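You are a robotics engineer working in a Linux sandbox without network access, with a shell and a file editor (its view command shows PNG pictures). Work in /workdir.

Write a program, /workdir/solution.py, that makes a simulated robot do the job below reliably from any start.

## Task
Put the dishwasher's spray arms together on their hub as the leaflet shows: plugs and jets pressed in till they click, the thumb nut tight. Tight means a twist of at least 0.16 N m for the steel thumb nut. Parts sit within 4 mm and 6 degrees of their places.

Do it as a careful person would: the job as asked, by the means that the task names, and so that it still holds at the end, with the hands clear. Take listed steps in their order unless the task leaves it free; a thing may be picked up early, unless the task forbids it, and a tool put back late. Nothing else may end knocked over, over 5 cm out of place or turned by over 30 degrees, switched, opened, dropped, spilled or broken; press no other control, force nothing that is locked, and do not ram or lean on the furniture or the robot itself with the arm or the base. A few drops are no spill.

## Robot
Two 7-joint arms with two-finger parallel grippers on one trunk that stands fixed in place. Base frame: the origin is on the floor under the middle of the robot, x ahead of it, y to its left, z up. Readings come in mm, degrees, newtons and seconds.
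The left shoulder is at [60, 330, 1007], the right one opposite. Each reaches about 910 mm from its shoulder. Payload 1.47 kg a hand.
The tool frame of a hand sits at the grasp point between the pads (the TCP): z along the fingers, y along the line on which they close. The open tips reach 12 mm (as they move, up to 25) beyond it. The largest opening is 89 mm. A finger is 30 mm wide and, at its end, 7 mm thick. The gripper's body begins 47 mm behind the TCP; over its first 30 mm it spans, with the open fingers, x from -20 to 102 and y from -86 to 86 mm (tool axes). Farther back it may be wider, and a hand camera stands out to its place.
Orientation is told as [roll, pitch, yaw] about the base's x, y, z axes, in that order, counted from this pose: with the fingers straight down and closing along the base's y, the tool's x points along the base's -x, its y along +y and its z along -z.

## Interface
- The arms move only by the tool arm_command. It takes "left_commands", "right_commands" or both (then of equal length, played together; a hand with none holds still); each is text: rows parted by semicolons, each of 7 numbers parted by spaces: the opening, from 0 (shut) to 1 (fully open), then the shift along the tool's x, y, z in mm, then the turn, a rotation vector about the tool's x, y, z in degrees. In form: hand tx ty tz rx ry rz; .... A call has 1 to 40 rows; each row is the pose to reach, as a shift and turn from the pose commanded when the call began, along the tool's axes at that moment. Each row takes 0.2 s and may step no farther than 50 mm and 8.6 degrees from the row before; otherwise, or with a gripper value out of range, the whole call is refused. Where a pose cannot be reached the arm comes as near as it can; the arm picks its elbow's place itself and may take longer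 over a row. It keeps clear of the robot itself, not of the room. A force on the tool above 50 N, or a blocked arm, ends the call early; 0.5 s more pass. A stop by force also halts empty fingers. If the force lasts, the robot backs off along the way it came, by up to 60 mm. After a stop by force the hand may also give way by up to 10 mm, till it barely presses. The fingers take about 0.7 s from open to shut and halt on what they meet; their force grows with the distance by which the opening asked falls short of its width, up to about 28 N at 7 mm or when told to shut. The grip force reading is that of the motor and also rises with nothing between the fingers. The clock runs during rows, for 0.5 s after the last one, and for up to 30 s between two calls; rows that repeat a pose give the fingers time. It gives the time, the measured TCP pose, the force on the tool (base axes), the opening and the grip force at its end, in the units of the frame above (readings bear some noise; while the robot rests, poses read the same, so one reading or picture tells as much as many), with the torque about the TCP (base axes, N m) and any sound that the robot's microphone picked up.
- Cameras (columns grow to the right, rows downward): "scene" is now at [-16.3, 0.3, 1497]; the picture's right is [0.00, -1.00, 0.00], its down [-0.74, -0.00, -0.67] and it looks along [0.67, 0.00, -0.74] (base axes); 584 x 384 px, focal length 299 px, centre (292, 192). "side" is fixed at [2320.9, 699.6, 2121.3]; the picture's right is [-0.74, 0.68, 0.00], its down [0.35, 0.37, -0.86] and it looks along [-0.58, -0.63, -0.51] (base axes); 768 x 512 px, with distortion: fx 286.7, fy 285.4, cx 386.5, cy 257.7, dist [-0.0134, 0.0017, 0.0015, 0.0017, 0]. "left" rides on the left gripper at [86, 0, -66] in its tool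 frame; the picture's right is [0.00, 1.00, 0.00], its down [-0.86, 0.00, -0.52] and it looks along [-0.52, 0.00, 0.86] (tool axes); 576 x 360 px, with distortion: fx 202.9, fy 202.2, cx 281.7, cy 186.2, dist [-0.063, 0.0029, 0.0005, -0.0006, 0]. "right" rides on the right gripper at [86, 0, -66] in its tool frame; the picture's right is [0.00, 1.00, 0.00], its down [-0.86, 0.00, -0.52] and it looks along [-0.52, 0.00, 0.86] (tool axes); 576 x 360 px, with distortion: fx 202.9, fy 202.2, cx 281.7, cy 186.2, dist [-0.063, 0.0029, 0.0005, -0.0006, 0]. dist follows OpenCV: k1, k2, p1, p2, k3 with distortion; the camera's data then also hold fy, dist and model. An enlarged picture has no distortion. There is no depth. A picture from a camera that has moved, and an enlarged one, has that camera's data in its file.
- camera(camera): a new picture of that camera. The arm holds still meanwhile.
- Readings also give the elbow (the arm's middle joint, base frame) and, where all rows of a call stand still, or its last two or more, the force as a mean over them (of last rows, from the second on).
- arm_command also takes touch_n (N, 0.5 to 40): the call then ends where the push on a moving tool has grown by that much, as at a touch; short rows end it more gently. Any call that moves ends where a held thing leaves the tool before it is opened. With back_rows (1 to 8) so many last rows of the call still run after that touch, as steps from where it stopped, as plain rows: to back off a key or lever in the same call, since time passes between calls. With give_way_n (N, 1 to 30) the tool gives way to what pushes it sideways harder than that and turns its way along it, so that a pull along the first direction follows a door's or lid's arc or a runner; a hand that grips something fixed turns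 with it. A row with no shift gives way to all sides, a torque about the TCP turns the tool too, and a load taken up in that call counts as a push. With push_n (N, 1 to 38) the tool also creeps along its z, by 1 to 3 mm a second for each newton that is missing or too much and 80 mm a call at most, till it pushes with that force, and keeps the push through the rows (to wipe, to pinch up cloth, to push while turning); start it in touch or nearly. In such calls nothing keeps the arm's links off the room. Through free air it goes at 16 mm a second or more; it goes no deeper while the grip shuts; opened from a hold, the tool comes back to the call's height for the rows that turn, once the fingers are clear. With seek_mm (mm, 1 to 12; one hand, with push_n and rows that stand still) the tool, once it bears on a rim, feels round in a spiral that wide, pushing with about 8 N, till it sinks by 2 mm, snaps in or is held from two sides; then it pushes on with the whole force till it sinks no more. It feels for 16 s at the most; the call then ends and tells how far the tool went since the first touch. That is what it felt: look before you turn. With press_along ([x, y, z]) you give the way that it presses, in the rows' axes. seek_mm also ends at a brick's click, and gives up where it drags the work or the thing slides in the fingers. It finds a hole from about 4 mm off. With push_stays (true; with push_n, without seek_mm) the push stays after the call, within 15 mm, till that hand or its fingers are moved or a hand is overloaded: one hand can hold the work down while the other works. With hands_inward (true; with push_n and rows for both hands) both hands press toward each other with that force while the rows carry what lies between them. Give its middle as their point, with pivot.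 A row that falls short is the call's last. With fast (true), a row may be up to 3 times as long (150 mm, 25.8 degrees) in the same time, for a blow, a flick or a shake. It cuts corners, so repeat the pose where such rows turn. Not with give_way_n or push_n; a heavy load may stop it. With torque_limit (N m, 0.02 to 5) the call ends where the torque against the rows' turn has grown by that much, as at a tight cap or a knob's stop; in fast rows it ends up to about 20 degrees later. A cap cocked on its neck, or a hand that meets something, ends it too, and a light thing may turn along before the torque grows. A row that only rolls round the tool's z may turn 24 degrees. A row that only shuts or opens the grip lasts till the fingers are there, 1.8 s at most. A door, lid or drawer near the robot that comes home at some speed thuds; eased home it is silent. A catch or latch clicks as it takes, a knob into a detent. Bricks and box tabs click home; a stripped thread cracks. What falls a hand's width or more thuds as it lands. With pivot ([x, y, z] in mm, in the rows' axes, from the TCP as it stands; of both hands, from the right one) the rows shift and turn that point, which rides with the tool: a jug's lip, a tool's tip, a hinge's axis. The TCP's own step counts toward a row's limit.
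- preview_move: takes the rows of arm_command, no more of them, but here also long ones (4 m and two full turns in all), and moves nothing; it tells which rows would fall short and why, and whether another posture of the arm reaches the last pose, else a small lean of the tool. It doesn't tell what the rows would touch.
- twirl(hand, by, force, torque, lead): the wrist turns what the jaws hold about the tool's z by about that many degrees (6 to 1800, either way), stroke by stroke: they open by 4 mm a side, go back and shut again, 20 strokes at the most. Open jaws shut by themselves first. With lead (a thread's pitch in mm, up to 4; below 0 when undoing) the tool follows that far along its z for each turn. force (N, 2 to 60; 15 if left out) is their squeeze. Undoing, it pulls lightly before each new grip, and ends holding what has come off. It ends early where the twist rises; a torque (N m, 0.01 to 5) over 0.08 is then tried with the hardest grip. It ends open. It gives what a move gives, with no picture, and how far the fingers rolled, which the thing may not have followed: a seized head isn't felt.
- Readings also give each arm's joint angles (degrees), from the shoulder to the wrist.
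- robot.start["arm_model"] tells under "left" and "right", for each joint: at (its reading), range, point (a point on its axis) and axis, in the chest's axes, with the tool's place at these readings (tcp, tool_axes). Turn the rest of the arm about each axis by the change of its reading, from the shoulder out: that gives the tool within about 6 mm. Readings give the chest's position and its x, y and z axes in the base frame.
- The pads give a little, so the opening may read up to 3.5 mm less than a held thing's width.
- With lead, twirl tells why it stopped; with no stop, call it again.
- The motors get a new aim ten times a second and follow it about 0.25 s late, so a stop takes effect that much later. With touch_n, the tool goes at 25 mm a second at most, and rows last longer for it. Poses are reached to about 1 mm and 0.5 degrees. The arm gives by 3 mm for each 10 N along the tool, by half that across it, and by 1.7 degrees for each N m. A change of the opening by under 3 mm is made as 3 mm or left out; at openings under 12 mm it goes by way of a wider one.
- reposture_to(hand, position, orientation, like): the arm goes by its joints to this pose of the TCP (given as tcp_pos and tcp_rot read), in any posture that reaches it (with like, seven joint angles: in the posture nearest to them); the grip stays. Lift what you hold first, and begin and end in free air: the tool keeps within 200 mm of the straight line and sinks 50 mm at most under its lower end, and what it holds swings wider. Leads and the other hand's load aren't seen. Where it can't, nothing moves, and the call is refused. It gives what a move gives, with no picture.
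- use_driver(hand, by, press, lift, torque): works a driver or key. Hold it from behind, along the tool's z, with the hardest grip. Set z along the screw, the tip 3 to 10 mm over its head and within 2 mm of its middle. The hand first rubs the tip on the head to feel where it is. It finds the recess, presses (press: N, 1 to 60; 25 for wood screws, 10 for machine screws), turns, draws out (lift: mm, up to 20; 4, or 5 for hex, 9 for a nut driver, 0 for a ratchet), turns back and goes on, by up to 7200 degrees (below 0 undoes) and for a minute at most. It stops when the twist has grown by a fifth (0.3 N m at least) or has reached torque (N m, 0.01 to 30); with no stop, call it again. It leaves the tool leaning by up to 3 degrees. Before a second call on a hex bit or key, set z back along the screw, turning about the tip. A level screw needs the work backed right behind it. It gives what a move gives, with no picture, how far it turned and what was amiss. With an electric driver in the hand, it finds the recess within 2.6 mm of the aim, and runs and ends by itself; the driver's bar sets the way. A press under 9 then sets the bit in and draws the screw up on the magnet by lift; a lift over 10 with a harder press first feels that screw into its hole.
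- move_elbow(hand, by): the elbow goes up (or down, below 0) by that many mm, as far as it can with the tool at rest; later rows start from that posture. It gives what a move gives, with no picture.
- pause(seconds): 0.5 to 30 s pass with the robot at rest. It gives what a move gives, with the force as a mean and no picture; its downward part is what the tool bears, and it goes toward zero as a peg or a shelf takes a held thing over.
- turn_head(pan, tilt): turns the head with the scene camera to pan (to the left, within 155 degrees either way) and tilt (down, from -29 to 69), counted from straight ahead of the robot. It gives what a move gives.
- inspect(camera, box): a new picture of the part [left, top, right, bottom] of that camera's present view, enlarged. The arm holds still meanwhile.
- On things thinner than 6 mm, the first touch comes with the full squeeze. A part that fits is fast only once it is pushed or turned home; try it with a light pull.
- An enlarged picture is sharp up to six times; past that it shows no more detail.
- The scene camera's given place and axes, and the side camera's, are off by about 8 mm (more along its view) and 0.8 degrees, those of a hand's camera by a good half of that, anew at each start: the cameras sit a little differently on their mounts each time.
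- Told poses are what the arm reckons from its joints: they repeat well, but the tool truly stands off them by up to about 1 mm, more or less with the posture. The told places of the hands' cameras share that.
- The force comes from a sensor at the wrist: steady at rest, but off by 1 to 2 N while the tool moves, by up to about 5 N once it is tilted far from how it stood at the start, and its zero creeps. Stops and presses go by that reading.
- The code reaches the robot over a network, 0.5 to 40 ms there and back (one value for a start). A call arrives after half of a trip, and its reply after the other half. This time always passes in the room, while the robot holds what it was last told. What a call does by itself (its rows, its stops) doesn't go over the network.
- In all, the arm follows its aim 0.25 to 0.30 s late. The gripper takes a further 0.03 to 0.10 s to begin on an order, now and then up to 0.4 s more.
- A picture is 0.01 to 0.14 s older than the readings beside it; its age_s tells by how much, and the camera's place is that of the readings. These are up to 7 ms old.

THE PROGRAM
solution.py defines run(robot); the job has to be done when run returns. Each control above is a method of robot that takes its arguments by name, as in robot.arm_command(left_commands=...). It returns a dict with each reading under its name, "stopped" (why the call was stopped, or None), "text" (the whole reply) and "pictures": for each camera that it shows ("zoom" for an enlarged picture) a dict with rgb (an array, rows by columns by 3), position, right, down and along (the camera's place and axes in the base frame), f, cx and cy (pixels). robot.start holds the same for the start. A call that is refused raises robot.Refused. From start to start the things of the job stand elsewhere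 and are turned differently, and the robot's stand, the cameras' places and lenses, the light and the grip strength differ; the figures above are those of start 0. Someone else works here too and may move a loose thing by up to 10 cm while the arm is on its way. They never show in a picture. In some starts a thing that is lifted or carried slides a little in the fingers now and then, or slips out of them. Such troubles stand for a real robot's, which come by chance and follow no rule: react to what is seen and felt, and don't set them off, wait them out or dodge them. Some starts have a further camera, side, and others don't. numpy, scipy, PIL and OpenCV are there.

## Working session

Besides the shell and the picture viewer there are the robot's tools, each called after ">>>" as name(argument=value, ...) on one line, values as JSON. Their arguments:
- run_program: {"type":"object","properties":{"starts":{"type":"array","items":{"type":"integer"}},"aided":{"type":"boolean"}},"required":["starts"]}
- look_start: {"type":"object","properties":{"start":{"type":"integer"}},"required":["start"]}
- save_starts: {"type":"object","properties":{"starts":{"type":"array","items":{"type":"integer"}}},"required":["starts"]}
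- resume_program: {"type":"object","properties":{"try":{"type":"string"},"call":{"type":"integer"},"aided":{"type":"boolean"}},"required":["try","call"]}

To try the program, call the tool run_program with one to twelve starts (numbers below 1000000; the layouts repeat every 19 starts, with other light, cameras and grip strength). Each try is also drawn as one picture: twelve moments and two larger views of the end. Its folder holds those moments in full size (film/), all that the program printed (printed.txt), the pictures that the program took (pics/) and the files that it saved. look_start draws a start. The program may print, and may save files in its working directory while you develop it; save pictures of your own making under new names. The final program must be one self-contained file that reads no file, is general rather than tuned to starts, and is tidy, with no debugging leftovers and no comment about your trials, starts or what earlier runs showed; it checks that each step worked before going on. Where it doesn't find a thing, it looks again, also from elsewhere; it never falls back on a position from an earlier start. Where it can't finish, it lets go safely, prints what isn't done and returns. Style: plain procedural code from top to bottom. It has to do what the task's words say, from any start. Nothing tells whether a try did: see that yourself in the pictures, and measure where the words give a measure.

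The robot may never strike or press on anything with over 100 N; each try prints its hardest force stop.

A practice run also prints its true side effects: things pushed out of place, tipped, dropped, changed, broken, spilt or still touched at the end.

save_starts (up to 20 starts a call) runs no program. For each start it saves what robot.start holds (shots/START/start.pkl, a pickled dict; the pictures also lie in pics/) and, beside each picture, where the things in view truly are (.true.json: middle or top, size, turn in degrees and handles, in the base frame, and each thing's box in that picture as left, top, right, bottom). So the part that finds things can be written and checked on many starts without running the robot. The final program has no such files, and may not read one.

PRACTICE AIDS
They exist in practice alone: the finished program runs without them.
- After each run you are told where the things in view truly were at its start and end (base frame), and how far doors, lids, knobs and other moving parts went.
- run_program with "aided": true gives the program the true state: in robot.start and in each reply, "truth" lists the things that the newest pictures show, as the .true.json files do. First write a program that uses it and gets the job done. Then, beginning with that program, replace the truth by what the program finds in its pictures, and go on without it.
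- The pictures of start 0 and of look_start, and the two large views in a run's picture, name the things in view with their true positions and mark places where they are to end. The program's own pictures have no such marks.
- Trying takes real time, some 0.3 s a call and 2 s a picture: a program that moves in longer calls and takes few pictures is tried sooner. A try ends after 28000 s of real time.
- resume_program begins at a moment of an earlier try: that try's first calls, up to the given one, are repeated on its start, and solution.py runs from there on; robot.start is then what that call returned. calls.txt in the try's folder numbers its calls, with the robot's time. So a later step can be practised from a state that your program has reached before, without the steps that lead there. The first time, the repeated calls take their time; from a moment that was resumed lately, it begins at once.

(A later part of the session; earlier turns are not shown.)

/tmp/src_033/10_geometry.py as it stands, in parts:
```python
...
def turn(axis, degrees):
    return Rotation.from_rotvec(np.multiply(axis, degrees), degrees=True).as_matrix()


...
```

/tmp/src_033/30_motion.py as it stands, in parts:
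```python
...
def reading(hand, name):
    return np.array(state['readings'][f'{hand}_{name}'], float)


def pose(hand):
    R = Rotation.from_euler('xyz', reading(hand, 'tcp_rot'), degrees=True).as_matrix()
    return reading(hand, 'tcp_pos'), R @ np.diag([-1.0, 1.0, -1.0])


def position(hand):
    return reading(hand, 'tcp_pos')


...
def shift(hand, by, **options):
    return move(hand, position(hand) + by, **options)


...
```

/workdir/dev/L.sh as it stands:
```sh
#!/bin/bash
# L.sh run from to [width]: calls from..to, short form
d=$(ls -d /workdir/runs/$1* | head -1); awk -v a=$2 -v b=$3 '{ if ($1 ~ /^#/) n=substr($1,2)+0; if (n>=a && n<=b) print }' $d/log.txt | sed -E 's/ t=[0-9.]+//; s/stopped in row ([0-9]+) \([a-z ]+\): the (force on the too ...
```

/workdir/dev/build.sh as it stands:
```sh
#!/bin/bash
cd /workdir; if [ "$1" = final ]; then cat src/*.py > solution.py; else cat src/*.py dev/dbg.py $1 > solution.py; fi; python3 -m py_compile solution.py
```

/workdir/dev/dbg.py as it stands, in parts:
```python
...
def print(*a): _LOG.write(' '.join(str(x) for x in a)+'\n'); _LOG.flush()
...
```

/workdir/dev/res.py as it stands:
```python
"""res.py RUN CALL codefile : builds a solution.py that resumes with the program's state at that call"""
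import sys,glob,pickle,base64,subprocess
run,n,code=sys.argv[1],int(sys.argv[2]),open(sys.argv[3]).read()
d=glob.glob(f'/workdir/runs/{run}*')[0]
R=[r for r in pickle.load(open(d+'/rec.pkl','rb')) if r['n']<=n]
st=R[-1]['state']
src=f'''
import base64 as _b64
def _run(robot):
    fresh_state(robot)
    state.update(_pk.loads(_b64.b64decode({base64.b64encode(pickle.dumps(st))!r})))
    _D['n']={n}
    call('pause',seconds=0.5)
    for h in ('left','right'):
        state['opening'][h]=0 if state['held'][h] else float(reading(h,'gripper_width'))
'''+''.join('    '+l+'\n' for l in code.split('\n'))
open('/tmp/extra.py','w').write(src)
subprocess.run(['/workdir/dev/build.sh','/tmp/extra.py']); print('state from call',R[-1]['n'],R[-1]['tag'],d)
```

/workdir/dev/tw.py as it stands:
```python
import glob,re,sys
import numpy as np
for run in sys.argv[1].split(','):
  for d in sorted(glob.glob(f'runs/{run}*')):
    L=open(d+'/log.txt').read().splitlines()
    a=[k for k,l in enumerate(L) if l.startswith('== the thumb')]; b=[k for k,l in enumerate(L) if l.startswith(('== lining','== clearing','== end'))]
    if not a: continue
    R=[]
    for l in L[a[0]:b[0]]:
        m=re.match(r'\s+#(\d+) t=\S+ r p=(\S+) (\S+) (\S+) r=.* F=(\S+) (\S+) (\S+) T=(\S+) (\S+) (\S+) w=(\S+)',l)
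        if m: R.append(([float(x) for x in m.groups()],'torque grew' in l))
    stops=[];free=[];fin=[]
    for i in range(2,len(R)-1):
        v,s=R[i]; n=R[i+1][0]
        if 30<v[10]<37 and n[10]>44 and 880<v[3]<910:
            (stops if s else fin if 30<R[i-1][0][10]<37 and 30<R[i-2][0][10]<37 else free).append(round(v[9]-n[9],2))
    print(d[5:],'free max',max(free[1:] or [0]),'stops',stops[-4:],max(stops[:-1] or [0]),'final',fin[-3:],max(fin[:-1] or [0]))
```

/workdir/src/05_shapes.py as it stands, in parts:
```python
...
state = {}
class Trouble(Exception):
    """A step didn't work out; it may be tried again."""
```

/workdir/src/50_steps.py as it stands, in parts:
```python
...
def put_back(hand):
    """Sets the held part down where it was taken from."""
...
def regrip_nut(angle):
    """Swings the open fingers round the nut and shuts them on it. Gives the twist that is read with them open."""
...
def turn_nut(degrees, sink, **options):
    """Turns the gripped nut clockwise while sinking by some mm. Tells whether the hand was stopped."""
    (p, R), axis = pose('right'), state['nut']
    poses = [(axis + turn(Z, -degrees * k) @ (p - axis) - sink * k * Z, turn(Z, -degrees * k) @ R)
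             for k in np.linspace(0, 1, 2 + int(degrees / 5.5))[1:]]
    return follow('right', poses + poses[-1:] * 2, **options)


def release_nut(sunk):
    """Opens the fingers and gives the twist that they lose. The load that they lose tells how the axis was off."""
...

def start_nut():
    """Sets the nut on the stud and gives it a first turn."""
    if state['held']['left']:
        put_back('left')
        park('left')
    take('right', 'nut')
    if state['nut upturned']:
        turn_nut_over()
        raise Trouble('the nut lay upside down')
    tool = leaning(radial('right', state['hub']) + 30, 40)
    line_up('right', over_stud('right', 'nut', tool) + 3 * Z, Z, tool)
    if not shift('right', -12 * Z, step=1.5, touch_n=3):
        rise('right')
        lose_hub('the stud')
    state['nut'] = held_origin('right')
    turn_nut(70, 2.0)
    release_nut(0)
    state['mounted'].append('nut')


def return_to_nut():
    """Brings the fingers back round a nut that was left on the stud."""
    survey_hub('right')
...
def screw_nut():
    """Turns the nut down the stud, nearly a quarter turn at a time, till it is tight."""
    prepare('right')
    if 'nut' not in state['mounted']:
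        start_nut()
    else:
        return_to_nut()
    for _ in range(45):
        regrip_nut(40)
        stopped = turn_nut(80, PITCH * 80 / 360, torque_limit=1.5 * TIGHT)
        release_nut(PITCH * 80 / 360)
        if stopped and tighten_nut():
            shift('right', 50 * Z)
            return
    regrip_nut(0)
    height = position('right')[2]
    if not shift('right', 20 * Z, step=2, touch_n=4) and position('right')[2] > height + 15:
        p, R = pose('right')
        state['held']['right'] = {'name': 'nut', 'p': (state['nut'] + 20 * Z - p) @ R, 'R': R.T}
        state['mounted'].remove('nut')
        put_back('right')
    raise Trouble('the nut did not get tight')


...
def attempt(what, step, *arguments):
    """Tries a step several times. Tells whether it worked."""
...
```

>>> resume_program(try="057_start794621", call=507, aided=true)

```text
start 794621: the program ran to its end; ended at 657 s after 48 calls; force stops 1, the hardest at 50 N; side effects: sa nut is still touched; picture: runs/061_start794621/film.png
truly, at the start (base frame, mm): spray arm hub middle [761.0, 236.0, 805.0], turned -90.0 degrees; bearing ring middle [601.0, -70.0, 750.0], turned -7.0 degrees; thick wash arm middle [606.0, 275.0, 763.0], turned -88.0 degrees; thin rinse arm middle [536.0, 273.0, 762.0], turned -88.0 degrees; end plug middle [662.0, -79.0, 761.0], turned -7.0 degrees; end plug middle [654.0, -148.0, 761.0], turned 173.0 degrees; blue rinse jet middle [725.0, -86.0, 758.0], turned -7.0 degrees; blue rinse jet middle [771.0, -162.0, 758.0], turned -7.0 degrees; yellow rinse jet middle [717.0, -156.0, 758.0], turned -7.0 degrees; yellow rinse jet middle [779.0, -93.0, 758.0], turned -7.0 degrees; steel thumb nut middle [592.0, -143.0, 753.0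], turned -7.0 degrees; spray arm tray middle [572.0, 274.0, 747.0], turned -88.0 degrees
truly, at the end (base frame, mm): spray arm hub middle [742.0, 88.0, 805.0], turned -89.0 degrees; thick wash arm middle [743.0, 88.0, 806.0], turned -58.0 degrees; thin rinse arm middle [743.0, 88.0, 843.0], turned -58.0 degrees; end plug middle [631.0, 264.0, 806.0], turned -148.0 degrees; end plug middle [855.0, -88.0, 806.0], turned 32.0 degrees; blue rinse jet middle [652.0, 232.0, 859.0], turned 24.0 degrees; yellow rinse jet middle [700.0, 156.0, 859.0], turned 18.0 degrees; yellow rinse jet middle [785.0, 21.0, 859.0], turned 0.0 degrees; steel thumb nut middle [744.0, 90.0, 880.0], turned 55.0 degrees; jet tray middle [692.0, -118.0, 747.0], turned -97.0 degrees; spray arm tray middle [572.0, 274.0, 747.0], turned -88.0 degrees; leaflet middle [1018.0, 233.0, 873.0], turned -97.0 degrees
```

```bash
cd /workdir && T=1 dev/L.sh 061_start794621 500 560 220
```

```text
  #509 r p=739.3 84.7 922.3 r=0.7 39.8 -138.2 F=-0.2 0.1 0.1 T=-0.09 0.06 -0.03 w=33.6 
  #510 r p=740 84.4 911.4 r=-0.2 39.4 -138.7 F=0 0.4 0 T=-0.11 0.08 -0.05 w=33.6 
> 0 see_held right q=[0.6, 0.63, 0.68] nut mid=[-10.4   0.   21.3] pitch=40.0 err=[ 0.1  0.1 -1.7] tyaw=16.0 tilt=1
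  #512 r p=740.1 84.7 906.8 r=0 39.9 -138.6 F=-0.1 0.2 0.3 T=-0.11 0.08 -0.04 w=33.6 
  #513 r p=739.8 83.9 903.8 r=0.1 39.9 -138.5 F=0.1 0.2 0.1 T=-0.11 0.11 -0.03 w=33.6 
  #514 r p=740.7 84.2 901.7 r=0.2 40.4 -137.9 F=-0.2 0.1 0 T=-0.09 0.06 -0.04 w=33.6 
  #515 r p=740.7 84.2 899.3 r=0.2 40.3 -137.9 F=0.1 0.5 1.7 T=-0.12 0.09 -0.05 w=33.6 STOP5 force on the tool changed
  #516 r p=737.9 90.6 898.7 r=0.1 40.4 156.8 F=1.6 2.2 2.1 T=-0.2 -0.09 -0.04 w=33.6 right hand out of reach, approached as far as the arm can: row 13 (row 13: the arm is stretched; short by 1.0 mm and 5.0 degrees)
  #517 r p=737.9 90.7 898.7 r=0.2 40.6 156.7 F=1.8 1.6 1.2 T=-0.16 -0.13 -0.1 w=33.6 STOP3 force on the tool changed
EXP [2.5 0.  0. ] touch True [3.1 0.1 1.2] turn 0.6 [1.6 2.2 2.1] pull True 0.6 [1.8 1.6 1.2]
  #518 r p=740.6 84.8 899.2 r=-0.3 41.2 -110.9 F=1.6 4.7 0.2 T=-0.03 0.07 0.01 w=33.2 
  #519 r p=743.9 79.9 908.6 r=-0.2 40.5 -111.4 F=0.2 -0.2 0.6 T=-0.14 0.07 0 w=33.2 
   undo: pull False 10.5 [ 0.2 -0.2  0.6]
  #520 r p=743.3 79.9 924 r=-0.2 40.5 -111.4 F=0.5 -0.1 0.6 T=-0.14 0.12 0.03 w=33.2 
  #521 r p=738.2 86.9 922.9 r=-0.1 40.3 -138.3 F=0 0 0 T=-0.08 0.07 -0.03 w=33.2 
  #522 r p=737.7 86.4 910.5 r=-0.2 40 -138.8 F=0 0.1 0 T=-0.09 0.07 -0.03 w=33.2 
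> 1 see_held right q=[0.64, 0.59, 0.62] nut mid=[-12.    0.3  19.6] pitch=40.7 err=[ 0.4 -0.6 -1.2] tyaw=23.0 tilt=0
  #524 r p=739.5 88.3 907.6 r=0 40.5 -138.6 F=-0.1 0.1 0.2 T=-0.09 0.07 -0.03 w=33.2 
  #525 r p=738.5 87.7 903.6 r=0.2 41 -138.1 F=0 0.1 0 T=-0.08 0.06 -0.02 w=33.2 
  #526 r p=739.9 88 900.8 r=0.8 40.4 -138.2 F=2.2 0.3 0.3 T=-0.13 0.07 -0.04 w=33.2 
  #527 r p=739.9 88 900.3 r=0.7 40.3 -138.2 F=0.6 -0.4 1.1 T=-0.15 0.08 -0.04 w=33.2 STOP3 force on the tool changed
  #528 r p=740 89.6 899.9 r=0 40.4 157 F=5.1 0.3 1.7 T=-0.11 -0.19 -0.08 w=33.2 right hand out of reach, approached as far as the arm can: row 13 (row 13: the arm is stretched; short by 3.0 mm and 6.0 degrees)
  #529 r p=740 89.6 899.9 r=0 40.5 156.9 F=3.5 0.9 -0.3 T=-0.11 -0.18 -0.07 w=33.2 STOP4 force on the tool changed
EXP [0.  2.5 0. ] touch True [0.8 1.9 2.5] turn 2.1 [5.1 0.3 1.7] pull True 2.1 [ 3.5  0.9 -0.3]
  #530 r p=741.8 87.1 899.7 r=-0.2 40.3 -111.2 F=2.6 -1.8 -2.7 T=-0.18 -0.18 -0.19 w=32.8 
  #531 r p=741 88 910.7 r=-0.7 40.4 -111.3 F=0.4 -0.2 0.4 T=-0.1 0.08 0.02 w=32.8 
   undo: pull False 12.9 [ 0.4 -0.2  0.4]
  #532 r p=741 88.6 925.6 r=-0.7 40.5 -111.3 F=0.3 -0.2 0.5 T=-0.11 0.06 0.02 w=32.8 
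  #533 r p=735.9 86 922.2 r=0.5 40.8 -138.1 F=0 0.6 0.1 T=-0.13 0.07 -0.05 w=32.8 
  #534 r p=737.4 85.9 910.7 r=0.1 40.4 -138.7 F=0 0.1 -0.2 T=-0.07 0.06 -0.03 w=32.8 
> 2 see_held right q=[0.55, 0.62, 0.66] nut mid=[-13.5   0.2  18.1] pitch=39.8 err=[-0.4 -0.4 -0.8] tyaw=26.0 tilt=0
  #536 r p=737.9 87.1 906.9 r=-0.1 39.9 -138.8 F=-0.2 0.1 0.1 T=-0.1 0.06 -0.03 w=32.8 
  #537 r p=739.2 87.1 902.9 r=-0.1 39.9 -138.3 F=-0.2 0.3 0 T=-0.11 0.05 -0.05 w=32.8 
  #538 r p=738.6 87.7 901.6 r=0.5 39.8 -137.9 F=0.1 0.2 0.2 T=-0.1 0.1 -0.02 w=32.8 
  #539 r p=741.2 87.4 899.2 r=0.4 40.2 -138.2 F=5.9 3.1 -0.9 T=0.03 0.04 -0.09 w=32.8 STOP4 force on the tool changed
  #540 r p=741 88.8 899.1 r=0.4 40.3 157.5 F=14.4 7.8 -1.8 T=-0.08 -0.31 -0.05 w=32.8 right hand out of reach, approached as far as the arm can: row 13 (row 13: the arm is stretched; short by 1.0 mm and 5.0 degrees)
  #541 r p=740.9 88.7 899.1 r=0.3 40.4 157.3 F=7.4 4.1 -2.1 T=-0.02 -0.23 -0.09 w=32.8 STOP6 force on the tool changed
EXP [-2.5  0.   0. ] touch True [0.5 0.1 1.6] turn 1.5 [14.4  7.8 -1.8] pull True 1.5 [ 7.4  4.1 -2.1]
  #542 r p=740.7 85.4 901.1 r=-0.3 40.1 -111.5 F=4.2 1.3 1.4 T=-0.14 0.01 -0.01 w=32.8 
  #543 r p=739.1 85.6 909.7 r=-0.5 40 -111.7 F=0.4 -0.2 0.4 T=-0.11 0.1 0.02 w=32.8 
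   undo: pull False 12.1 [ 0.4 -0.2  0.4]
  #544 r p=739.2 86.1 925.1 r=-0.5 40 -111.7 F=0.5 -0.3 1 T=-0.14 0.11 0.04 w=32.8 
  #545 r p=740.4 84.7 922.6 r=0.3 39.8 -138.2 F=0.2 0.5 0.1 T=-0.13 0.11 -0.04 w=32.8 
  #546 r p=741 85 910.6 r=0.3 39.8 -138.1 F=-0.1 0.2 0.1 T=-0.09 0.07 -0.04 w=32.8 
> 3 see_held right q=[0.59, 0.64, 0.65] nut mid=[-13.1   0.3  20.2] pitch=38.5 err=[ 0.4 -0.3 -1.3] tyaw=26.0 tilt=2
  #548 r p=740.2 84.5 907.8 r=-0.1 38.8 -138.3 F=0.1 0.4 0.6 T=-0.14 0.11 -0.04 w=32.8 
  #549 r p=740.3 83.9 904.8 r=-0.3 38.3 -138.9 F=-0.3 0.1 -0.1 T=-0.08 0.03 -0.05 w=32.8 
  #550 r p=740 84.1 902.5 r=0.5 38.6 -138.4 F=-0.1 -0.1 0 T=-0.06 0.06 -0.02 w=32.8 
  #551 r p=740.2 86.4 900.6 r=0.5 38.8 -138.4 F=2.4 2.6 -0.6 T=-0.03 0.01 -0.04 w=32.8 STOP3 force on the tool changed
  #552 r p=739.6 88.6 900.8 r=0.3 38.9 157.9 F=11 10.8 -1.9 T=-0.1 -0.23 0.02 w=32.8 right hand out of reach, approached as far as the arm can: row 13 (row 13: the arm is stretched; short by 2.0 mm and 6.0 degrees)
  #553 r p=739.6 89 900.6 r=0.3 39.1 157.8 F=7.8 7.9 -2.3 T=-0.14 -0.13 -0.01 w=32.8 STOP5 force on the tool changed
EXP [ 0.  -2.5  0. ] touch True [ 0.4 -0.2  1.6] turn 1.8 [11.  10.8 -1.9] pull True 1.6 [ 7.8  7.9 -2.3]
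  #554 r p=741.2 85.1 902.1 r=-0.4 39 -111.1 F=5.2 7.7 0.3 T=0.11 -0.07 -0.01 w=32.8 
  #555 r p=741.4 83.6 902.6 r=-0.5 39 -111.2 F=0.6 -0.8 0.2 T=-0.1 0.11 0.04 w=33.2 stopped in row 4 (right hand): the force on the tool passed its limit at 50 N (the readings are from after the stop); the commanded pose
   undo: pull True 3.6 [ 0.6 -0.8  0.2]
== end # 555 cpu 1
```

```bash
cd /workdir && python3 - <<'EOF'
p='src/50_steps.py'
s=open(p).read()
s=s.replace('''def start_nut():
    """Sets the nut on the stud and gives it a first turn."""
''','''def nut_comes_off():
    """Tries the gripped nut with a light pull. Tells whether it left the stud."""
    height = position('right')[2]
    for _ in range(2):  # the first pull may end early, as the nut's push on the stud goes
        shift('right', 9 * Z, step=1.5, touch_n=4)
    return position('right')[2] > height + 6


def start_nut():
    """Sets the nut on the stud and gives it a first turn, which has to catch the thread."""
''')
s=s.replace('''    turn_nut(70, 2.0)
    release_nut(0)
    state['mounted'].append('nut')
''','''    turn_nut(70, 2.0)
    if nut_comes_off():
        put_back('right')
        raise Trouble('the nut did not catch the thread')
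    release_nut(0)
    state['mounted'].append('nut')
''')
s=s.replace('''    regrip_nut(0)
    height = position('right')[2]
    if not shift('right', 20 * Z, step=2, touch_n=4) and position('right')[2] > height + 15:
        p, R = pose('right')
        state['held']['right'] = {'name': 'nut', 'p': (state['nut'] + 20 * Z - p) @ R, 'R': R.T}
        state['mounted'].remove('nut')
''','''    regrip_nut(0)
    p, R = pose('right')
    if nut_comes_off():
        state['held']['right'] = {'name': 'nut', 'p': (state['nut'] - p) @ R, 'R': R.T}
        state['mounted'].remove('nut')
''')
open(p,'w').write(s)
EOF
cat > /tmp/c.py <<'EOF'
print('F', reading('right','ft_force'), position('right'))
off = nut_comes_off()
print('comes off', off, position('right'))
if off:
    put_back('right')
for step in [('the thumb nut', screw_nut), ('lining the arms up', square_arms), ('clearing the hands', clear_hands)]:
    print(step[0], attempt(*step))
EOF
python3 dev/res.py 057_start794621 512 /tmp/c.py; cat dev/dbg.py | head -80
```

```text
state from call 507 see_held /workdir/runs/057_start794621


# ================= practice-only logging
import pickle as _pk, traceback as _tb, builtins as _b, time as _time, inspect as _ins
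np.set_printoptions(suppress=True,precision=1,linewidth=200)
_LOG=open('log.txt','w'); _REC=[]; _D={'n':0,'truth':[],'seen':{},'depth':0}
def print(*a): _LOG.write(' '.join(str(x) for x in a)+'\n'); _LOG.flush()
_NM={'hub':'hub','ring':'ring','thick arm':'thick','thin arm':'thin','plug':'plug','blue jet':'blue','yellow jet':'yellow','nut':'nut'}
def _tr(name,mid):
    T=[t for t in _D['truth'] if _NM[name] in t['name']]
    if not T: return 'no truth'
    t=min(T,key=lambda t:np.linalg.norm(np.array(t['centre'])-mid)); return f"err={mid-t['centre']} tyaw={t['yaw']} tilt={t['tilt']}"
_call=call
def call(control,**k):
    _D['n']+=1
    try: r=_call(control,**k)
    except Exception as e: print(f"  #{_D['n']} {control} REFUSED {e}"); raise
    if 'truth' in r and r.get('pictures'):
        _D['truth']=r['truth']
        for t in r['truth']:
            if 'tray' in t['name'] or 'hub' in t['name'] or 'leaflet' in t['name']:
                o=_D['seen'].get(t['name'])
                if o is not None and np.abs(np.array(o)-t['centre']).max()>3: print('!! moved',t['name'],o,t['centre'],t['yaw'])
                _D['seen'][t['name']]=t['centre']
    if control not in('inspect','camera'):
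        ex=' | '.join(l[:230] for l in r['text'].split('\n') if not l.startswith(('left_','right_','time_s','chest','head pan','left joints allow','right joints allow','stops so far','left joints','right joints')))
        for h in('left','right'):
            if h+'_commands' in k or k.get('hand')==h:
                f=lambda v:' '.join(f'{x:g}' for x in v)
                print(f"  #{_D['n']} t={r['time_s']} {h[0]} p={f(r[h+'_tcp_pos'])} r={f(r[h+'_tcp_rot'])} F={f(r[h+'_ft_force'])} T={f(r[h+'_torque'])} w={r[h+'_gripper_width']} j={f(np.round(r[h+'_joint angles']))} {'' if control=='arm_command' else control} {ex}")
    else: _D['pic']={a:b for a,b in list(r['pictures'].values())[0].items() if a!='rgb'}
    return r
_look=look
def look(hand,at=None,half=None,into_hand=False):
    v=_look(hand,at,half,into_hand); fr=_ins.stack()
    _REC.append(dict(n=_D['n'],h=hand,tag=fr[1].function,up=[f.function for f in fr[2:7]],cam=_D['pic'],pose=pose(hand),w=float(reading(hand,'gripper_width')),truth=_D['truth'],zoom=True,into=into_hand,fits=[],
        state=_pk.loads(_pk.dumps({k:x for k,x in state.items() if k not in('robot','readings')}))))
    v['rec']=_REC[-1]; return v
_fit=fit
def fit(view,shape,p,R,freedom,screens=(),**k):
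    o=_fit(view,shape,p,R,freedom,screens,**k); view['rec']['fits'].append(dict(q=o[0],p=o[1],R=o[2],p0=p,R0=R,shape=shape,screens=list(screens))); _D['q']=_D.get('q',[])[-3:]+[round(float(o[0]),2)]; _D['qs'].append(round(float(o[0]),2)); return o
_D['qs']=[]
def _wrap(name,tell):
    f=globals()[name]
    def g(*a,**k):
        _D['qs']=[]; o=None
        try:
            o=f(*a,**k); return o
        finally:
            try: print(f"> {len(_REC)-1} {name} {' '.join(str(x) for x in a if isinstance(x,(str,int)))} q={_D['qs'][-7:]}",tell(o,*a))
            except Exception as e: print(f"> {len(_REC)-1} {name} q={_D['qs'][-7:]} FAILED")
    globals()[name]=g
_wrap('examine',lambda o,h,n,*a:f"{middle_of(n,*o[1:])} z={o[2][:,2].round(1)} yaw={bearing(o[2][:,0]):.1f} "+_tr(n,middle_of(n,*o[1:])))
_wrap('see_hub',lambda o,h,*a:f"{o} {state['hub']} "+_tr('hub',state['hub']+64.5*Z))
_wrap('see_arms',lambda o,h:f"{ {k:round(float(v),1) for k,v in state['yaw'].items()} } true "+str([t['yaw'] for t in _D['truth'] if 'wash' in t['name'] or 'rinse arm' in t['name']]))
def _held(o,h):
    H=state['held'][h]; p,R=pose(h); m=middle_of(H['name'],H['p'],H['R']); z=H['R'][:,2]
    return f"{H['name']} mid={m} pitch={np.degrees(np.arctan2(z[0],-z[2])):.1f} "+_tr(H['name'],p+R@m)
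_wrap('see_held',_held)
def _end(o,h,end):
    T=[t for t in _D['truth'] if 'wash' in t['name']]
    return f"{o} open={state['open ends']} yaw={state['yaw']['thick arm']:.1f} "+(f"err={o-T[0]['centre']-end*205*heading(T[0]['yaw'])} tyaw={T[0]['yaw']}" if T else '')
_wrap('see_end',_end)
def _sock(o,h,at,n):
    T=[t for t in _D['truth'] if 'rinse arm' in t['name']]
    return f"{o} {at in state['filled']} yaw={state['yaw']['thin arm']:.1f} "+(f"err={o-T[0]['centre']-at*heading(T[0]['yaw'])-11.5*Z} tyaw={T[0]['yaw']}" if T else '')
_wrap('see_socket',_sock)
_wrap('calibrate',lambda o,h,n:f"{state['correction'][h].round(2).tolist()} table={state['table'][h]:.1f}")
_wrap('insert',lambda o,h,m,a,t,d,*r:f"{state['held'][h]['name']} sunk={o:.1f} need={d:.1f} pokes={_D['pokes']}")
_creep=creep
def creep(h,p,R,d,st):
    _D['pokes']=_D.get('pokes',0)+1 if st==(3,0) else 0; _creep(h,p,R,d,st)
_wrap('place_for_hub',lambda o,v:o)
_attempt=attempt
def attempt(what,step,*a):
    print('==',what,'#',_D['n'],'cpu',round(_time.process_time())); o=_attempt(what,step,*a); _pk.dump(_REC,open('rec.pkl','wb')); return o
_run=run
def run(robot):
    try: _run(robot)
    except Exception: print(_tb.format_exc())
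```

>>> resume_program(try="055_start794621", call=507, aided=true)

```text
start 794621: the program ran to its end; ended at 899 s after 165 calls; force stops 0; side effects: none; picture: runs/062_start794621/film.png
truly, at the start (base frame, mm): spray arm hub middle [761.0, 236.0, 805.0], turned -90.0 degrees; bearing ring middle [601.0, -70.0, 750.0], turned -7.0 degrees; thick wash arm middle [606.0, 275.0, 763.0], turned -88.0 degrees; thin rinse arm middle [536.0, 273.0, 762.0], turned -88.0 degrees; end plug middle [662.0, -79.0, 761.0], turned -7.0 degrees; end plug middle [654.0, -148.0, 761.0], turned 173.0 degrees; blue rinse jet middle [725.0, -86.0, 758.0], turned -7.0 degrees; blue rinse jet middle [771.0, -162.0, 758.0], turned -7.0 degrees; yellow rinse jet middle [717.0, -156.0, 758.0], turned -7.0 degrees; yellow rinse jet middle [779.0, -93.0, 758.0], turned -7.0 degrees; steel thumb nut middle [592.0, -143.0, 753.0], turned -7.0 degrees; spray arm tray middle [572.0, 274.0, 747.0], turned -88.0 degrees
truly, at the end (base frame, mm): spray arm hub middle [742.0, 90.0, 805.0], turned -86.0 degrees; bearing ring middle [742.0, 90.0, 781.0], turned -2.0 degrees; thick wash arm middle [742.0, 90.0, 806.0], turned -87.0 degrees; thin rinse arm middle [742.0, 90.0, 843.0], turned -86.0 degrees; end plug middle [733.0, 299.0, 806.0], turned -177.0 degrees; end plug middle [752.0, -118.0, 806.0], turned 3.0 degrees; blue rinse jet middle [731.0, 260.0, 859.0], turned -7.0 degrees; blue rinse jet middle [753.0, -80.0, 859.0], turned -27.0 degrees; yellow rinse jet middle [737.0, 170.0, 859.0], turned -13.0 degrees; yellow rinse jet middle [747.0, 10.0, 859.0], turned -29.0 degrees; steel thumb nut middle [742.0, 90.0, 871.0], turned -26.0 degrees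; spray arm tray middle [572.0, 274.0, 747.0], turned -88.0 degrees
```

```bash
cd /workdir && T=1 dev/L.sh 062_start794621 0 560 200; python3 dev/tw.py 062_start794621 2>&1 | tail
```

```text
F [-1.   1.9  2.5] [735.4  90.7 900.1]
  #514 r p=735.8 89.2 907.7 r=-0.9 40.5 170.7 F=-0.4 0.8 -1 T=-0.12 -0.04 -0.09 w=33.2 
  #515 r p=736 89.8 917.1 r=-0.9 40.5 170.7 F=-0.6 0.5 -1 T=-0.08 -0.05 -0.07 w=33.2 
comes off True [736.   89.8 917.1]
  #516 r p=736.1 89.5 926.8 r=-0.9 40.5 170.7 F=-0.5 0.4 -0.9 T=-0.06 -0.06 -0.05 w=33.2 
  #517 r p=661.9 -28.4 927.2 r=-0.3 40.1 -175.1 F=-0.3 0.7 -0.7 T=-0.09 -0.01 -0.09 w=33.2 reposture_to 
  #518 r p=587.6 -146.2 927.1 r=0.2 39.4 -161.1 F=-0.4 0.3 -0.6 T=-0.06 -0.01 -0.06 w=33.2 reposture_to 
  #519 r p=587.9 -144.5 819.1 r=0.1 39.5 -160.9 F=-0.5 0.8 -0.6 T=-0.09 -0.01 -0.12 w=33.2 reposture_to 
  #520 r p=588.8 -146.8 819.7 r=0 39.4 -161 F=-0.2 0.5 -0.6 T=-0.08 0.02 -0.07 w=33.2 
  #521 r p=588 -145.7 775 r=0 39.4 -161 F=-0.4 0.3 0.2 T=-0.1 0.04 -0.06 w=32.8 STOP18 force on the tool changed
  #522 r p=588.1 -145.7 775.1 r=0 39.4 -161 F=-0.2 0.5 0.6 T=-0.08 0.03 -0.06 w=48.4 
  #523 r p=588 -146 820 r=0 39.4 -161 F=-0.3 0.7 0.6 T=-0.11 0.01 -0.1 w=48.4 
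== the thumb nut # 523 cpu 0
  #524 r p=587.6 -146.1 927.8 r=0 39.4 -161 F=-0.3 0.7 0.2 T=-0.1 -0.01 -0.1 w=48.4 
  #525 r p=570.6 -200.3 1009.9 r=0 33.1 179.7 F=-0.5 0.6 0.2 T=-0.08 -0.05 -0.07 w=48.4 reposture_to 
  #526 r p=569.5 -199.7 1010.2 r=0 33.1 -179.6 F=-0.5 0.8 0.2 T=-0.11 -0.04 -0.08 w=88.4 
> 1 examine right nut 14 q=[0.57, 0.14, 0.08, 0.08] [ 597.3 -143.9  750.1] z=[0. 0. 1.] yaw=0.0 err=[ 0.3 -0.9 -2.9] tyaw=3.0 tilt=0
  #529 r p=592.2 -145.8 927.5 r=-0.1 39.9 -160.9 F=-0.2 0.5 0.2 T=-0.09 0 -0.09 w=88.4 reposture_to 
  #530 r p=593 -145.8 859.7 r=-0.2 40.1 -161.1 F=-0.2 0.8 0.5 T=-0.11 0.02 -0.09 w=88.4 reposture_to 
  #531 r p=591.1 -145.5 858.5 r=-0.2 40.1 -161.1 F=-0.2 0.6 0.6 T=-0.09 0.03 -0.07 w=52.4 
> 2 examine right nut 14 q=[0.58, 0.12, 0.08, 0.07] [ 596.7 -143.2  750.3] z=[0. 0. 1.] yaw=0.0 err=[-0.3 -0.2 -2.7] tyaw=3.0 tilt=0
  #533 r p=591.7 -145.1 810.4 r=0.5 39.7 -160.2 F=-0.4 0.5 0.4 T=-0.08 0 -0.07 w=52.4 
> 3 examine right nut 6 q=[0.59, 0.17, 0.09, 0.1] [ 596.5 -143.1  750.1] z=[0. 0. 1.] yaw=0.0 err=[-0.5 -0.1 -2.9] tyaw=3.0 tilt=0
  #535 r p=590.7 -145.6 795.9 r=-0.2 40.1 -161.2 F=-0.3 0.6 0.6 T=-0.1 0.02 -0.09 w=44.4 
  #536 r p=591.7 -144.8 775.2 r=-0.2 40.1 -160.6 F=-0.2 0.7 0.5 T=-0.11 0.03 -0.08 w=44.4 
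  #537 r p=591.6 -144.7 775.2 r=-0.2 40.1 -160.6 F=-0.4 0.4 0.5 T=-0.08 0.02 -0.06 w=32.8 
  #538 r p=591.5 -144.9 800.1 r=-0.2 40.1 -160.6 F=-0.2 0.3 -0.5 T=-0.06 0.01 -0.07 w=32.8 
> 4 see_held right q=[0.63, 0.56, 0.57] nut mid=[-12.    0.8  21.9] pitch=40.7 err=[ 0.4 -0.9 -2.4] tyaw=3.0 tilt=0
  #540 r p=591.7 -144 927.1 r=-0.2 40 -160.7 F=0.1 0.7 -0.7 T=-0.1 0.02 -0.07 w=32.8 
  #541 r p=715.5 39.6 927.3 r=-0.2 40.7 -118.6 F=0.3 0 0.5 T=-0.14 0.1 0 w=32.8 reposture_to 
  #542 r p=715.2 39.5 928.1 r=-0.1 40.7 -118.5 F=0.2 0 0.5 T=-0.13 0.1 -0.01 w=32.8 
> 6 see_hub right q=[0.56, 0.5] True [741.5  89.7 737.3] err=[-0.5 -0.3 -3.2] tyaw=-86.0 tilt=0
  #545 r p=738.1 86.2 923.7 r=-0.2 40.7 -118.6 F=0.2 -0.2 0.3 T=-0.1 0.09 0.01 w=32.8 
  #546 r p=738.9 85 913.4 r=-0.1 40.7 -118.5 F=0.2 -0.3 0.5 T=-0.11 0.09 0.02 w=32.8 
> 7 see_held right q=[0.66, 0.61, 0.69] nut mid=[-12.5  -0.1  21.6] pitch=41.1 err=[ 0.  -0.9 -2.1] tyaw=45.0 tilt=0
  #548 r p=738.6 85.5 908.3 r=-0.7 41 -118.9 F=0.2 0 0.5 T=-0.14 0.08 0 w=32.8 
  #549 r p=739.8 85.3 905.2 r=-0.3 41.3 -119.2 F=0.2 0 0.4 T=-0.13 0.09 0 w=32.8 
  #550 r p=739.2 84.8 903.2 r=0.3 41.1 -118.3 F=0.4 -0.5 0.6 T=-0.09 0.13 0.05 w=32.8 
  #551 r p=739.1 85.8 900.1 r=0.1 41.1 -118.3 F=-0.2 0.7 -0.6 T=-0.09 0.08 0.03 w=32.8 STOP3 force on the tool changed
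  #552 r p=736.5 91.1 899.7 r=0.4 41.1 172.1 F=-1.8 3.2 -1.7 T=-0.12 -0.04 -0.09 w=32.8 
  #553 r p=736.5 91.1 899.7 r=0.4 41.1 172.2 F=-1.3 2.3 -1.2 T=-0.15 -0.06 -0.09 w=32.8 STOP4 force on the tool changed
  #554 r p=736.5 91.1 899.8 r=0.4 41 172.3 F=-0.8 2.2 -1.1 T=-0.18 -0.06 -0.07 w=32.8 STOP4 force on the tool changed
  #555 r p=736.9 90.2 899.8 r=0.4 41 172.3 F=-0.6 0.8 -0.2 T=-0.11 -0.09 -0.09 w=48.4 
  #556 r p=740.1 84.8 900.1 r=0.2 40.4 -108.4 F=0.1 -0.1 1.5 T=-0.15 0.06 0 w=48.4 
  #557 r p=739.8 85 900.2 r=0.1 40.4 -108.4 F=-0.7 0.2 1.8 T=-0.14 0.13 0.03 w=33.6 
  #558 r p=736 91.3 899.7 r=0.3 40.3 171.4 F=-0.8 2.1 0 T=-0.05 -0.02 -0.1 w=33.6 
  #559 r p=736.1 91.1 899.7 r=0.4 40.3 171.4 F=-0.2 0.8 0.2 T=-0.1 0 -0.1 w=48.0 
  #560 r p=739.5 84.2 899.5 r=0.3 39.9 -108 F=0.4 -0.4 1.3 T=-0.09 0.09 0.03 w=48.0 
062_start794621 free max 0.5 stops [-0.14] 0 final [0.02] 0
```

```bash
cd /workdir && cat dev/tw.py; T=1 dev/L.sh 062_start794621 625 680 200
```

```text
import glob,re,sys
import numpy as np
for run in sys.argv[1].split(','):
  for d in sorted(glob.glob(f'runs/{run}*')):
    L=open(d+'/log.txt').read().splitlines()
    a=[k for k,l in enumerate(L) if l.startswith('== the thumb')]; b=[k for k,l in enumerate(L) if l.startswith(('== lining','== clearing','== end'))]
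    if not a: continue
    R=[]
    for l in L[a[0]:b[0]]:
        m=re.match(r'\s+#(\d+) t=\S+ r p=(\S+) (\S+) (\S+) r=.* F=(\S+) (\S+) (\S+) T=(\S+) (\S+) (\S+) w=(\S+)',l)
        if m: R.append(([float(x) for x in m.groups()],'torque grew' in l))
    stops=[];free=[];fin=[]
    for i in range(2,len(R)-1):
        v,s=R[i]; n=R[i+1][0]
        if 30<v[10]<37 and n[10]>44 and 880<v[3]<910:
            (stops if s else fin if 30<R[i-1][0][10]<37 and 30<R[i-2][0][10]<37 else free).append(round(v[9]-n[9],2))
    print(d[5:],'free max',max(free[1:] or [0]),'stops',stops[-4:],max(stops[:-1] or [0]),'final',fin[-3:],max(fin[:-1] or [0]))
  #625 r p=740.1 85.4 895.8 r=-0.1 39.9 -108.5 F=-2.5 -2.3 2.2 T=-0.12 0.1 0.06 w=33.6 
  #626 r p=736.4 90.9 895.3 r=-0.1 39.9 171.7 F=-0.3 0.2 0.6 T=-0.1 0 -0.12 w=33.6 
  #627 r p=736.4 90.9 895.2 r=-0.1 39.9 171.7 F=-0.2 0.6 0.3 T=-0.08 0.02 -0.08 w=48.0 
  #628 r p=740.5 85.7 894.9 r=-0.1 40.3 -108.6 F=0.8 -0.3 1.6 T=-0.13 0.14 0.08 w=48.0 
  #629 r p=740.2 85.9 895 r=-0.2 40.3 -108.6 F=0.9 -0.3 1.8 T=-0.12 0.18 0.09 w=33.2 
  #630 r p=737 90.9 894.6 r=-0.1 40.3 171.3 F=-1.2 1 0.2 T=-0.01 -0.04 -0.07 w=33.2 
  #631 r p=737 90.8 894.7 r=-0.1 40.3 171.3 F=-0.4 0.4 0 T=-0.05 -0.04 -0.05 w=48.4 
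  #632 r p=739.9 85.8 894.6 r=0.5 39.9 -108 F=0.8 0.1 1.7 T=-0.19 0.15 0.05 w=48.4 
  #633 r p=739.9 85.8 894.7 r=0.5 39.9 -108 F=1.1 0 1.7 T=-0.17 0.14 0.06 w=34.0 
  #634 r p=736.8 90.8 894.2 r=0.4 39.8 172 F=2.8 3.2 0.4 T=-0.05 0.06 0 w=34.0 
  #635 r p=736.4 90.8 894 r=0.4 39.9 172 F=-0.3 0.6 0.2 T=-0.08 -0.02 -0.06 w=48.4 
  #636 r p=740.6 85.1 894.9 r=-0.4 40.2 -108.5 F=0.6 -0.6 1.6 T=-0.09 0.12 0.07 w=48.4 
  #637 r p=740.1 85.5 895 r=-0.3 39.9 -108.5 F=0.1 -0.4 1.6 T=-0.09 0.12 0.04 w=33.6 
  #638 r p=736.7 90.8 894.5 r=-0.2 39.9 171.4 F=-0.1 -1.8 0.2 T=-0.05 -0.02 -0.06 w=33.6 
  #639 r p=736.3 92 894.5 r=-0.2 39.9 171.5 F=-0.3 0.2 0.3 T=-0.03 -0.01 -0.03 w=48.0 
  #640 r p=740.8 84.7 894.1 r=-0.2 40.2 -108.2 F=0.7 -0.5 1.9 T=-0.13 0.14 0.06 w=48.0 
  #641 r p=739.9 85.3 894.2 r=-0.4 40.3 -108.2 F=0.4 1.4 1.8 T=-0.11 0.13 0.05 w=32.8 
  #642 r p=736.4 90.8 893.8 r=-0.2 40.3 171.4 F=-1.1 0.6 0.5 T=-0.01 0.01 -0.09 w=32.8 
  #643 r p=736.4 90.9 893.9 r=0.3 40.6 171.8 F=-0.3 0.5 0.4 T=-0.06 0.01 -0.05 w=48.4 
  #644 r p=740.7 85 894.2 r=0 40.2 -108.1 F=0.5 -0.6 1.7 T=-0.11 0.11 0.05 w=48.4 
  #645 r p=740.1 85.5 893.8 r=-0.1 40.2 -108.2 F=-1.1 0 2.2 T=-0.07 0.17 0.07 w=33.6 
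  #646 r p=738 87.4 893.6 r=-0.2 40.4 -141.2 F=0.6 1.6 1.4 T=-0.05 0.15 -0.14 w=33.6 STOP7 torque grew
  #647 r p=738.2 87.4 893.8 r=-0.1 40.4 -140.8 F=0.4 0.1 1.4 T=-0.11 0.15 0 w=48.0 
  #648 r p=738 86.5 893.4 r=-0.1 40 -133.4 F=0.2 -0.3 1.4 T=-0.08 0.12 0.01 w=48.0 
  #649 r p=738 86.4 893.3 r=-0.1 40 -133.4 F=0.3 -0.3 1.4 T=-0.08 0.12 0.02 w=32.8 
  #650 r p=738 86.6 893.3 r=0 40 -134 F=1.2 -0.6 1.4 T=-0.12 0.07 0.54 w=33.2 
  #651 r p=737.8 86.7 893.2 r=0 40 -134.9 F=0.3 -0.4 1.5 T=-0.06 0.14 0.04 w=48.4 
  #652 r p=737.5 86.5 944.1 r=0 40 -134.9 F=0.2 -0.3 1.1 T=-0.05 0.1 0.02 w=48.4 
the thumb nut True
== lining the arms up # 652 cpu 2
  #653 r p=648.7 -85.1 956 r=-3.2 31.8 -155.1 F=0 -0.1 1 T=-0.03 0.08 -0.01 w=48.4 reposture_to 
  #654 r p=559.8 -258.1 967.9 r=-3 23.6 -172.9 F=0 -0.3 0.6 T=0.01 0.05 0 w=48.4 reposture_to 
  #655 r p=469.7 -429.4 980 r=-0.3 15.2 169.7 F=0 -0.2 0.4 T=0.02 0.03 -0.02 w=48.4 reposture_to 
  #656 l p=561.9 274.7 972.8 r=1.6 28.3 176 F=0.5 0.1 0.9 T=0 0.15 -0.04 w=52.4 reposture_to 
  #657 l p=652.3 121.1 965.9 r=0.1 41.9 160.4 F=0.5 0.2 0.3 T=0.03 0.1 -0.04 w=52.4 reposture_to 
  #658 l p=651.8 121.1 964.9 r=-0.1 42 160.9 F=0.1 0.2 -0.1 T=0 0.03 -0.02 w=52.4 
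> 9 see_hub left q=[0.61, 0.55] True [742.2  89.2 741.1] err=[ 0.2 -0.8  0.6] tyaw=-86.0 tilt=0
> 10 see_arms left q=[0.42, 0.5] {'ring': -58.5, 'thick arm': -55.7, 'thin arm': -56.1} true [-56.0, -56.0]
  #662 l p=576.2 281.7 930.9 r=-22 23.5 115.2 F=0.2 0.1 0.2 T=0.03 0.08 -0.02 w=52.4 reposture_to 
  #663 l p=575.4 280.9 886.2 r=-22 23.5 115.2 F=0 0.1 0.5 T=0.03 0.07 -0.01 w=52.4 
  #664 l p=610.8 269.1 826.1 r=-21.8 23.4 115.3 F=0.4 0.2 0.3 T=0.01 0.11 -0.02 w=52.4 
  #665 l p=610.7 269.1 826.1 r=-21.8 23.4 115.3 F=0.2 0.2 0.2 T=0.01 0.08 -0.02 w=35.6 
  #666 l p=726.5 312.1 826.1 r=-21.4 23.1 83.2 F=0 0.2 -0.1 T=-0.02 0.04 -0.02 w=35.6 
  #667 l p=726.5 312.1 826.1 r=-21.4 23.1 83.2 F=0.1 0.1 0.1 T=0.02 0.06 -0.02 w=48.4 
  #668 l p=704.1 341 885.4 r=-21.4 23.1 83.2 F=0 0 0.1 T=0.04 0.05 -0.01 w=48.4 
  #669 l p=703 341 930.9 r=-21.6 23.1 83.1 F=0.2 -0.1 -0.2 T=0.03 0.06 -0.02 w=48.4 
  #670 l p=677.8 231 948.4 r=-15.6 35.2 118.5 F=0.3 0.2 -0.3 T=-0.01 0.05 -0.04 w=48.4 reposture_to 
  #671 l p=652.4 121.2 965.2 r=0.2 41.9 160.7 F=0.2 0.4 0 T=-0.03 0.07 -0.05 w=48.4 reposture_to 
  #672 l p=653 120 966 r=-0.3 42.2 160.3 F=0.3 0 0.1 T=0.03 0.08 -0.02 w=48.4 
> 12 see_hub left q=[0.58, 0.53] True [742.6  89.2 740.2] err=[ 0.6 -0.8 -0.3] tyaw=-86.0 tilt=0
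> 13 see_arms left q=[0.4, 0.58] {'ring': -58.5, 'thick arm': -87.6, 'thin arm': -85.9} true [-87.0, -86.0]
lining the arms up True
== clearing the hands # 675 cpu 3
  #676 l p=561.2 276.4 973.3 r=2.2 28.9 176.3 F=-0.1 0.4 0.5 T=0 0.06 -0.02 w=48.4 reposture_to 
  #677 l p=470.1 429.8 980.4 r=-0.2 15.1 -170.1 F=0.1 0.2 0.7 T=-0.02 0.08 -0.01 w=48.4 reposture_to 
clearing the hands True
== end # 677 cpu 3
```

```bash
cd /workdir && dev/build.sh final && python3 dev/lint.py; cp solution.py bak/final_063.py && rm -rf bak/src_063 && cp -r src bak/src_063 && diff bak/final_055.py solution.py
```

```text
unused top: {'run'}
long: [] lines 1461
1308a1309,1316
> def nut_comes_off():
>     """Tries the gripped nut with a light pull. Tells whether it left the stud."""
>     height = position('right')[2]
>     for _ in range(2):  # the first pull may end early, as the nut's push on the stud goes
>         shift('right', 9 * Z, step=1.5, touch_n=4)
>     return position('right')[2] > height + 6
> 
> 
1310c1318
<     """Sets the nut on the stud and gives it a first turn."""
---
>     """Sets the nut on the stud and gives it a first turn, which has to catch the thread."""
1324a1333,1335
>     if nut_comes_off():
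>         put_back('right')
>         raise Trouble('the nut did not catch the thread')
1374,1377c1385,1387
<     height = position('right')[2]
<     if not shift('right', 20 * Z, step=2, touch_n=4) and position('right')[2] > height + 15:
<         p, R = pose('right')
<         state['held']['right'] = {'name': 'nut', 'p': (state['nut'] + 20 * Z - p) @ R, 'R': R.T}
---
>     p, R = pose('right')
>     if nut_comes_off():
>         state['held']['right'] = {'name': 'nut', 'p': (state['nut'] - p) @ R, 'R': R.T}
```

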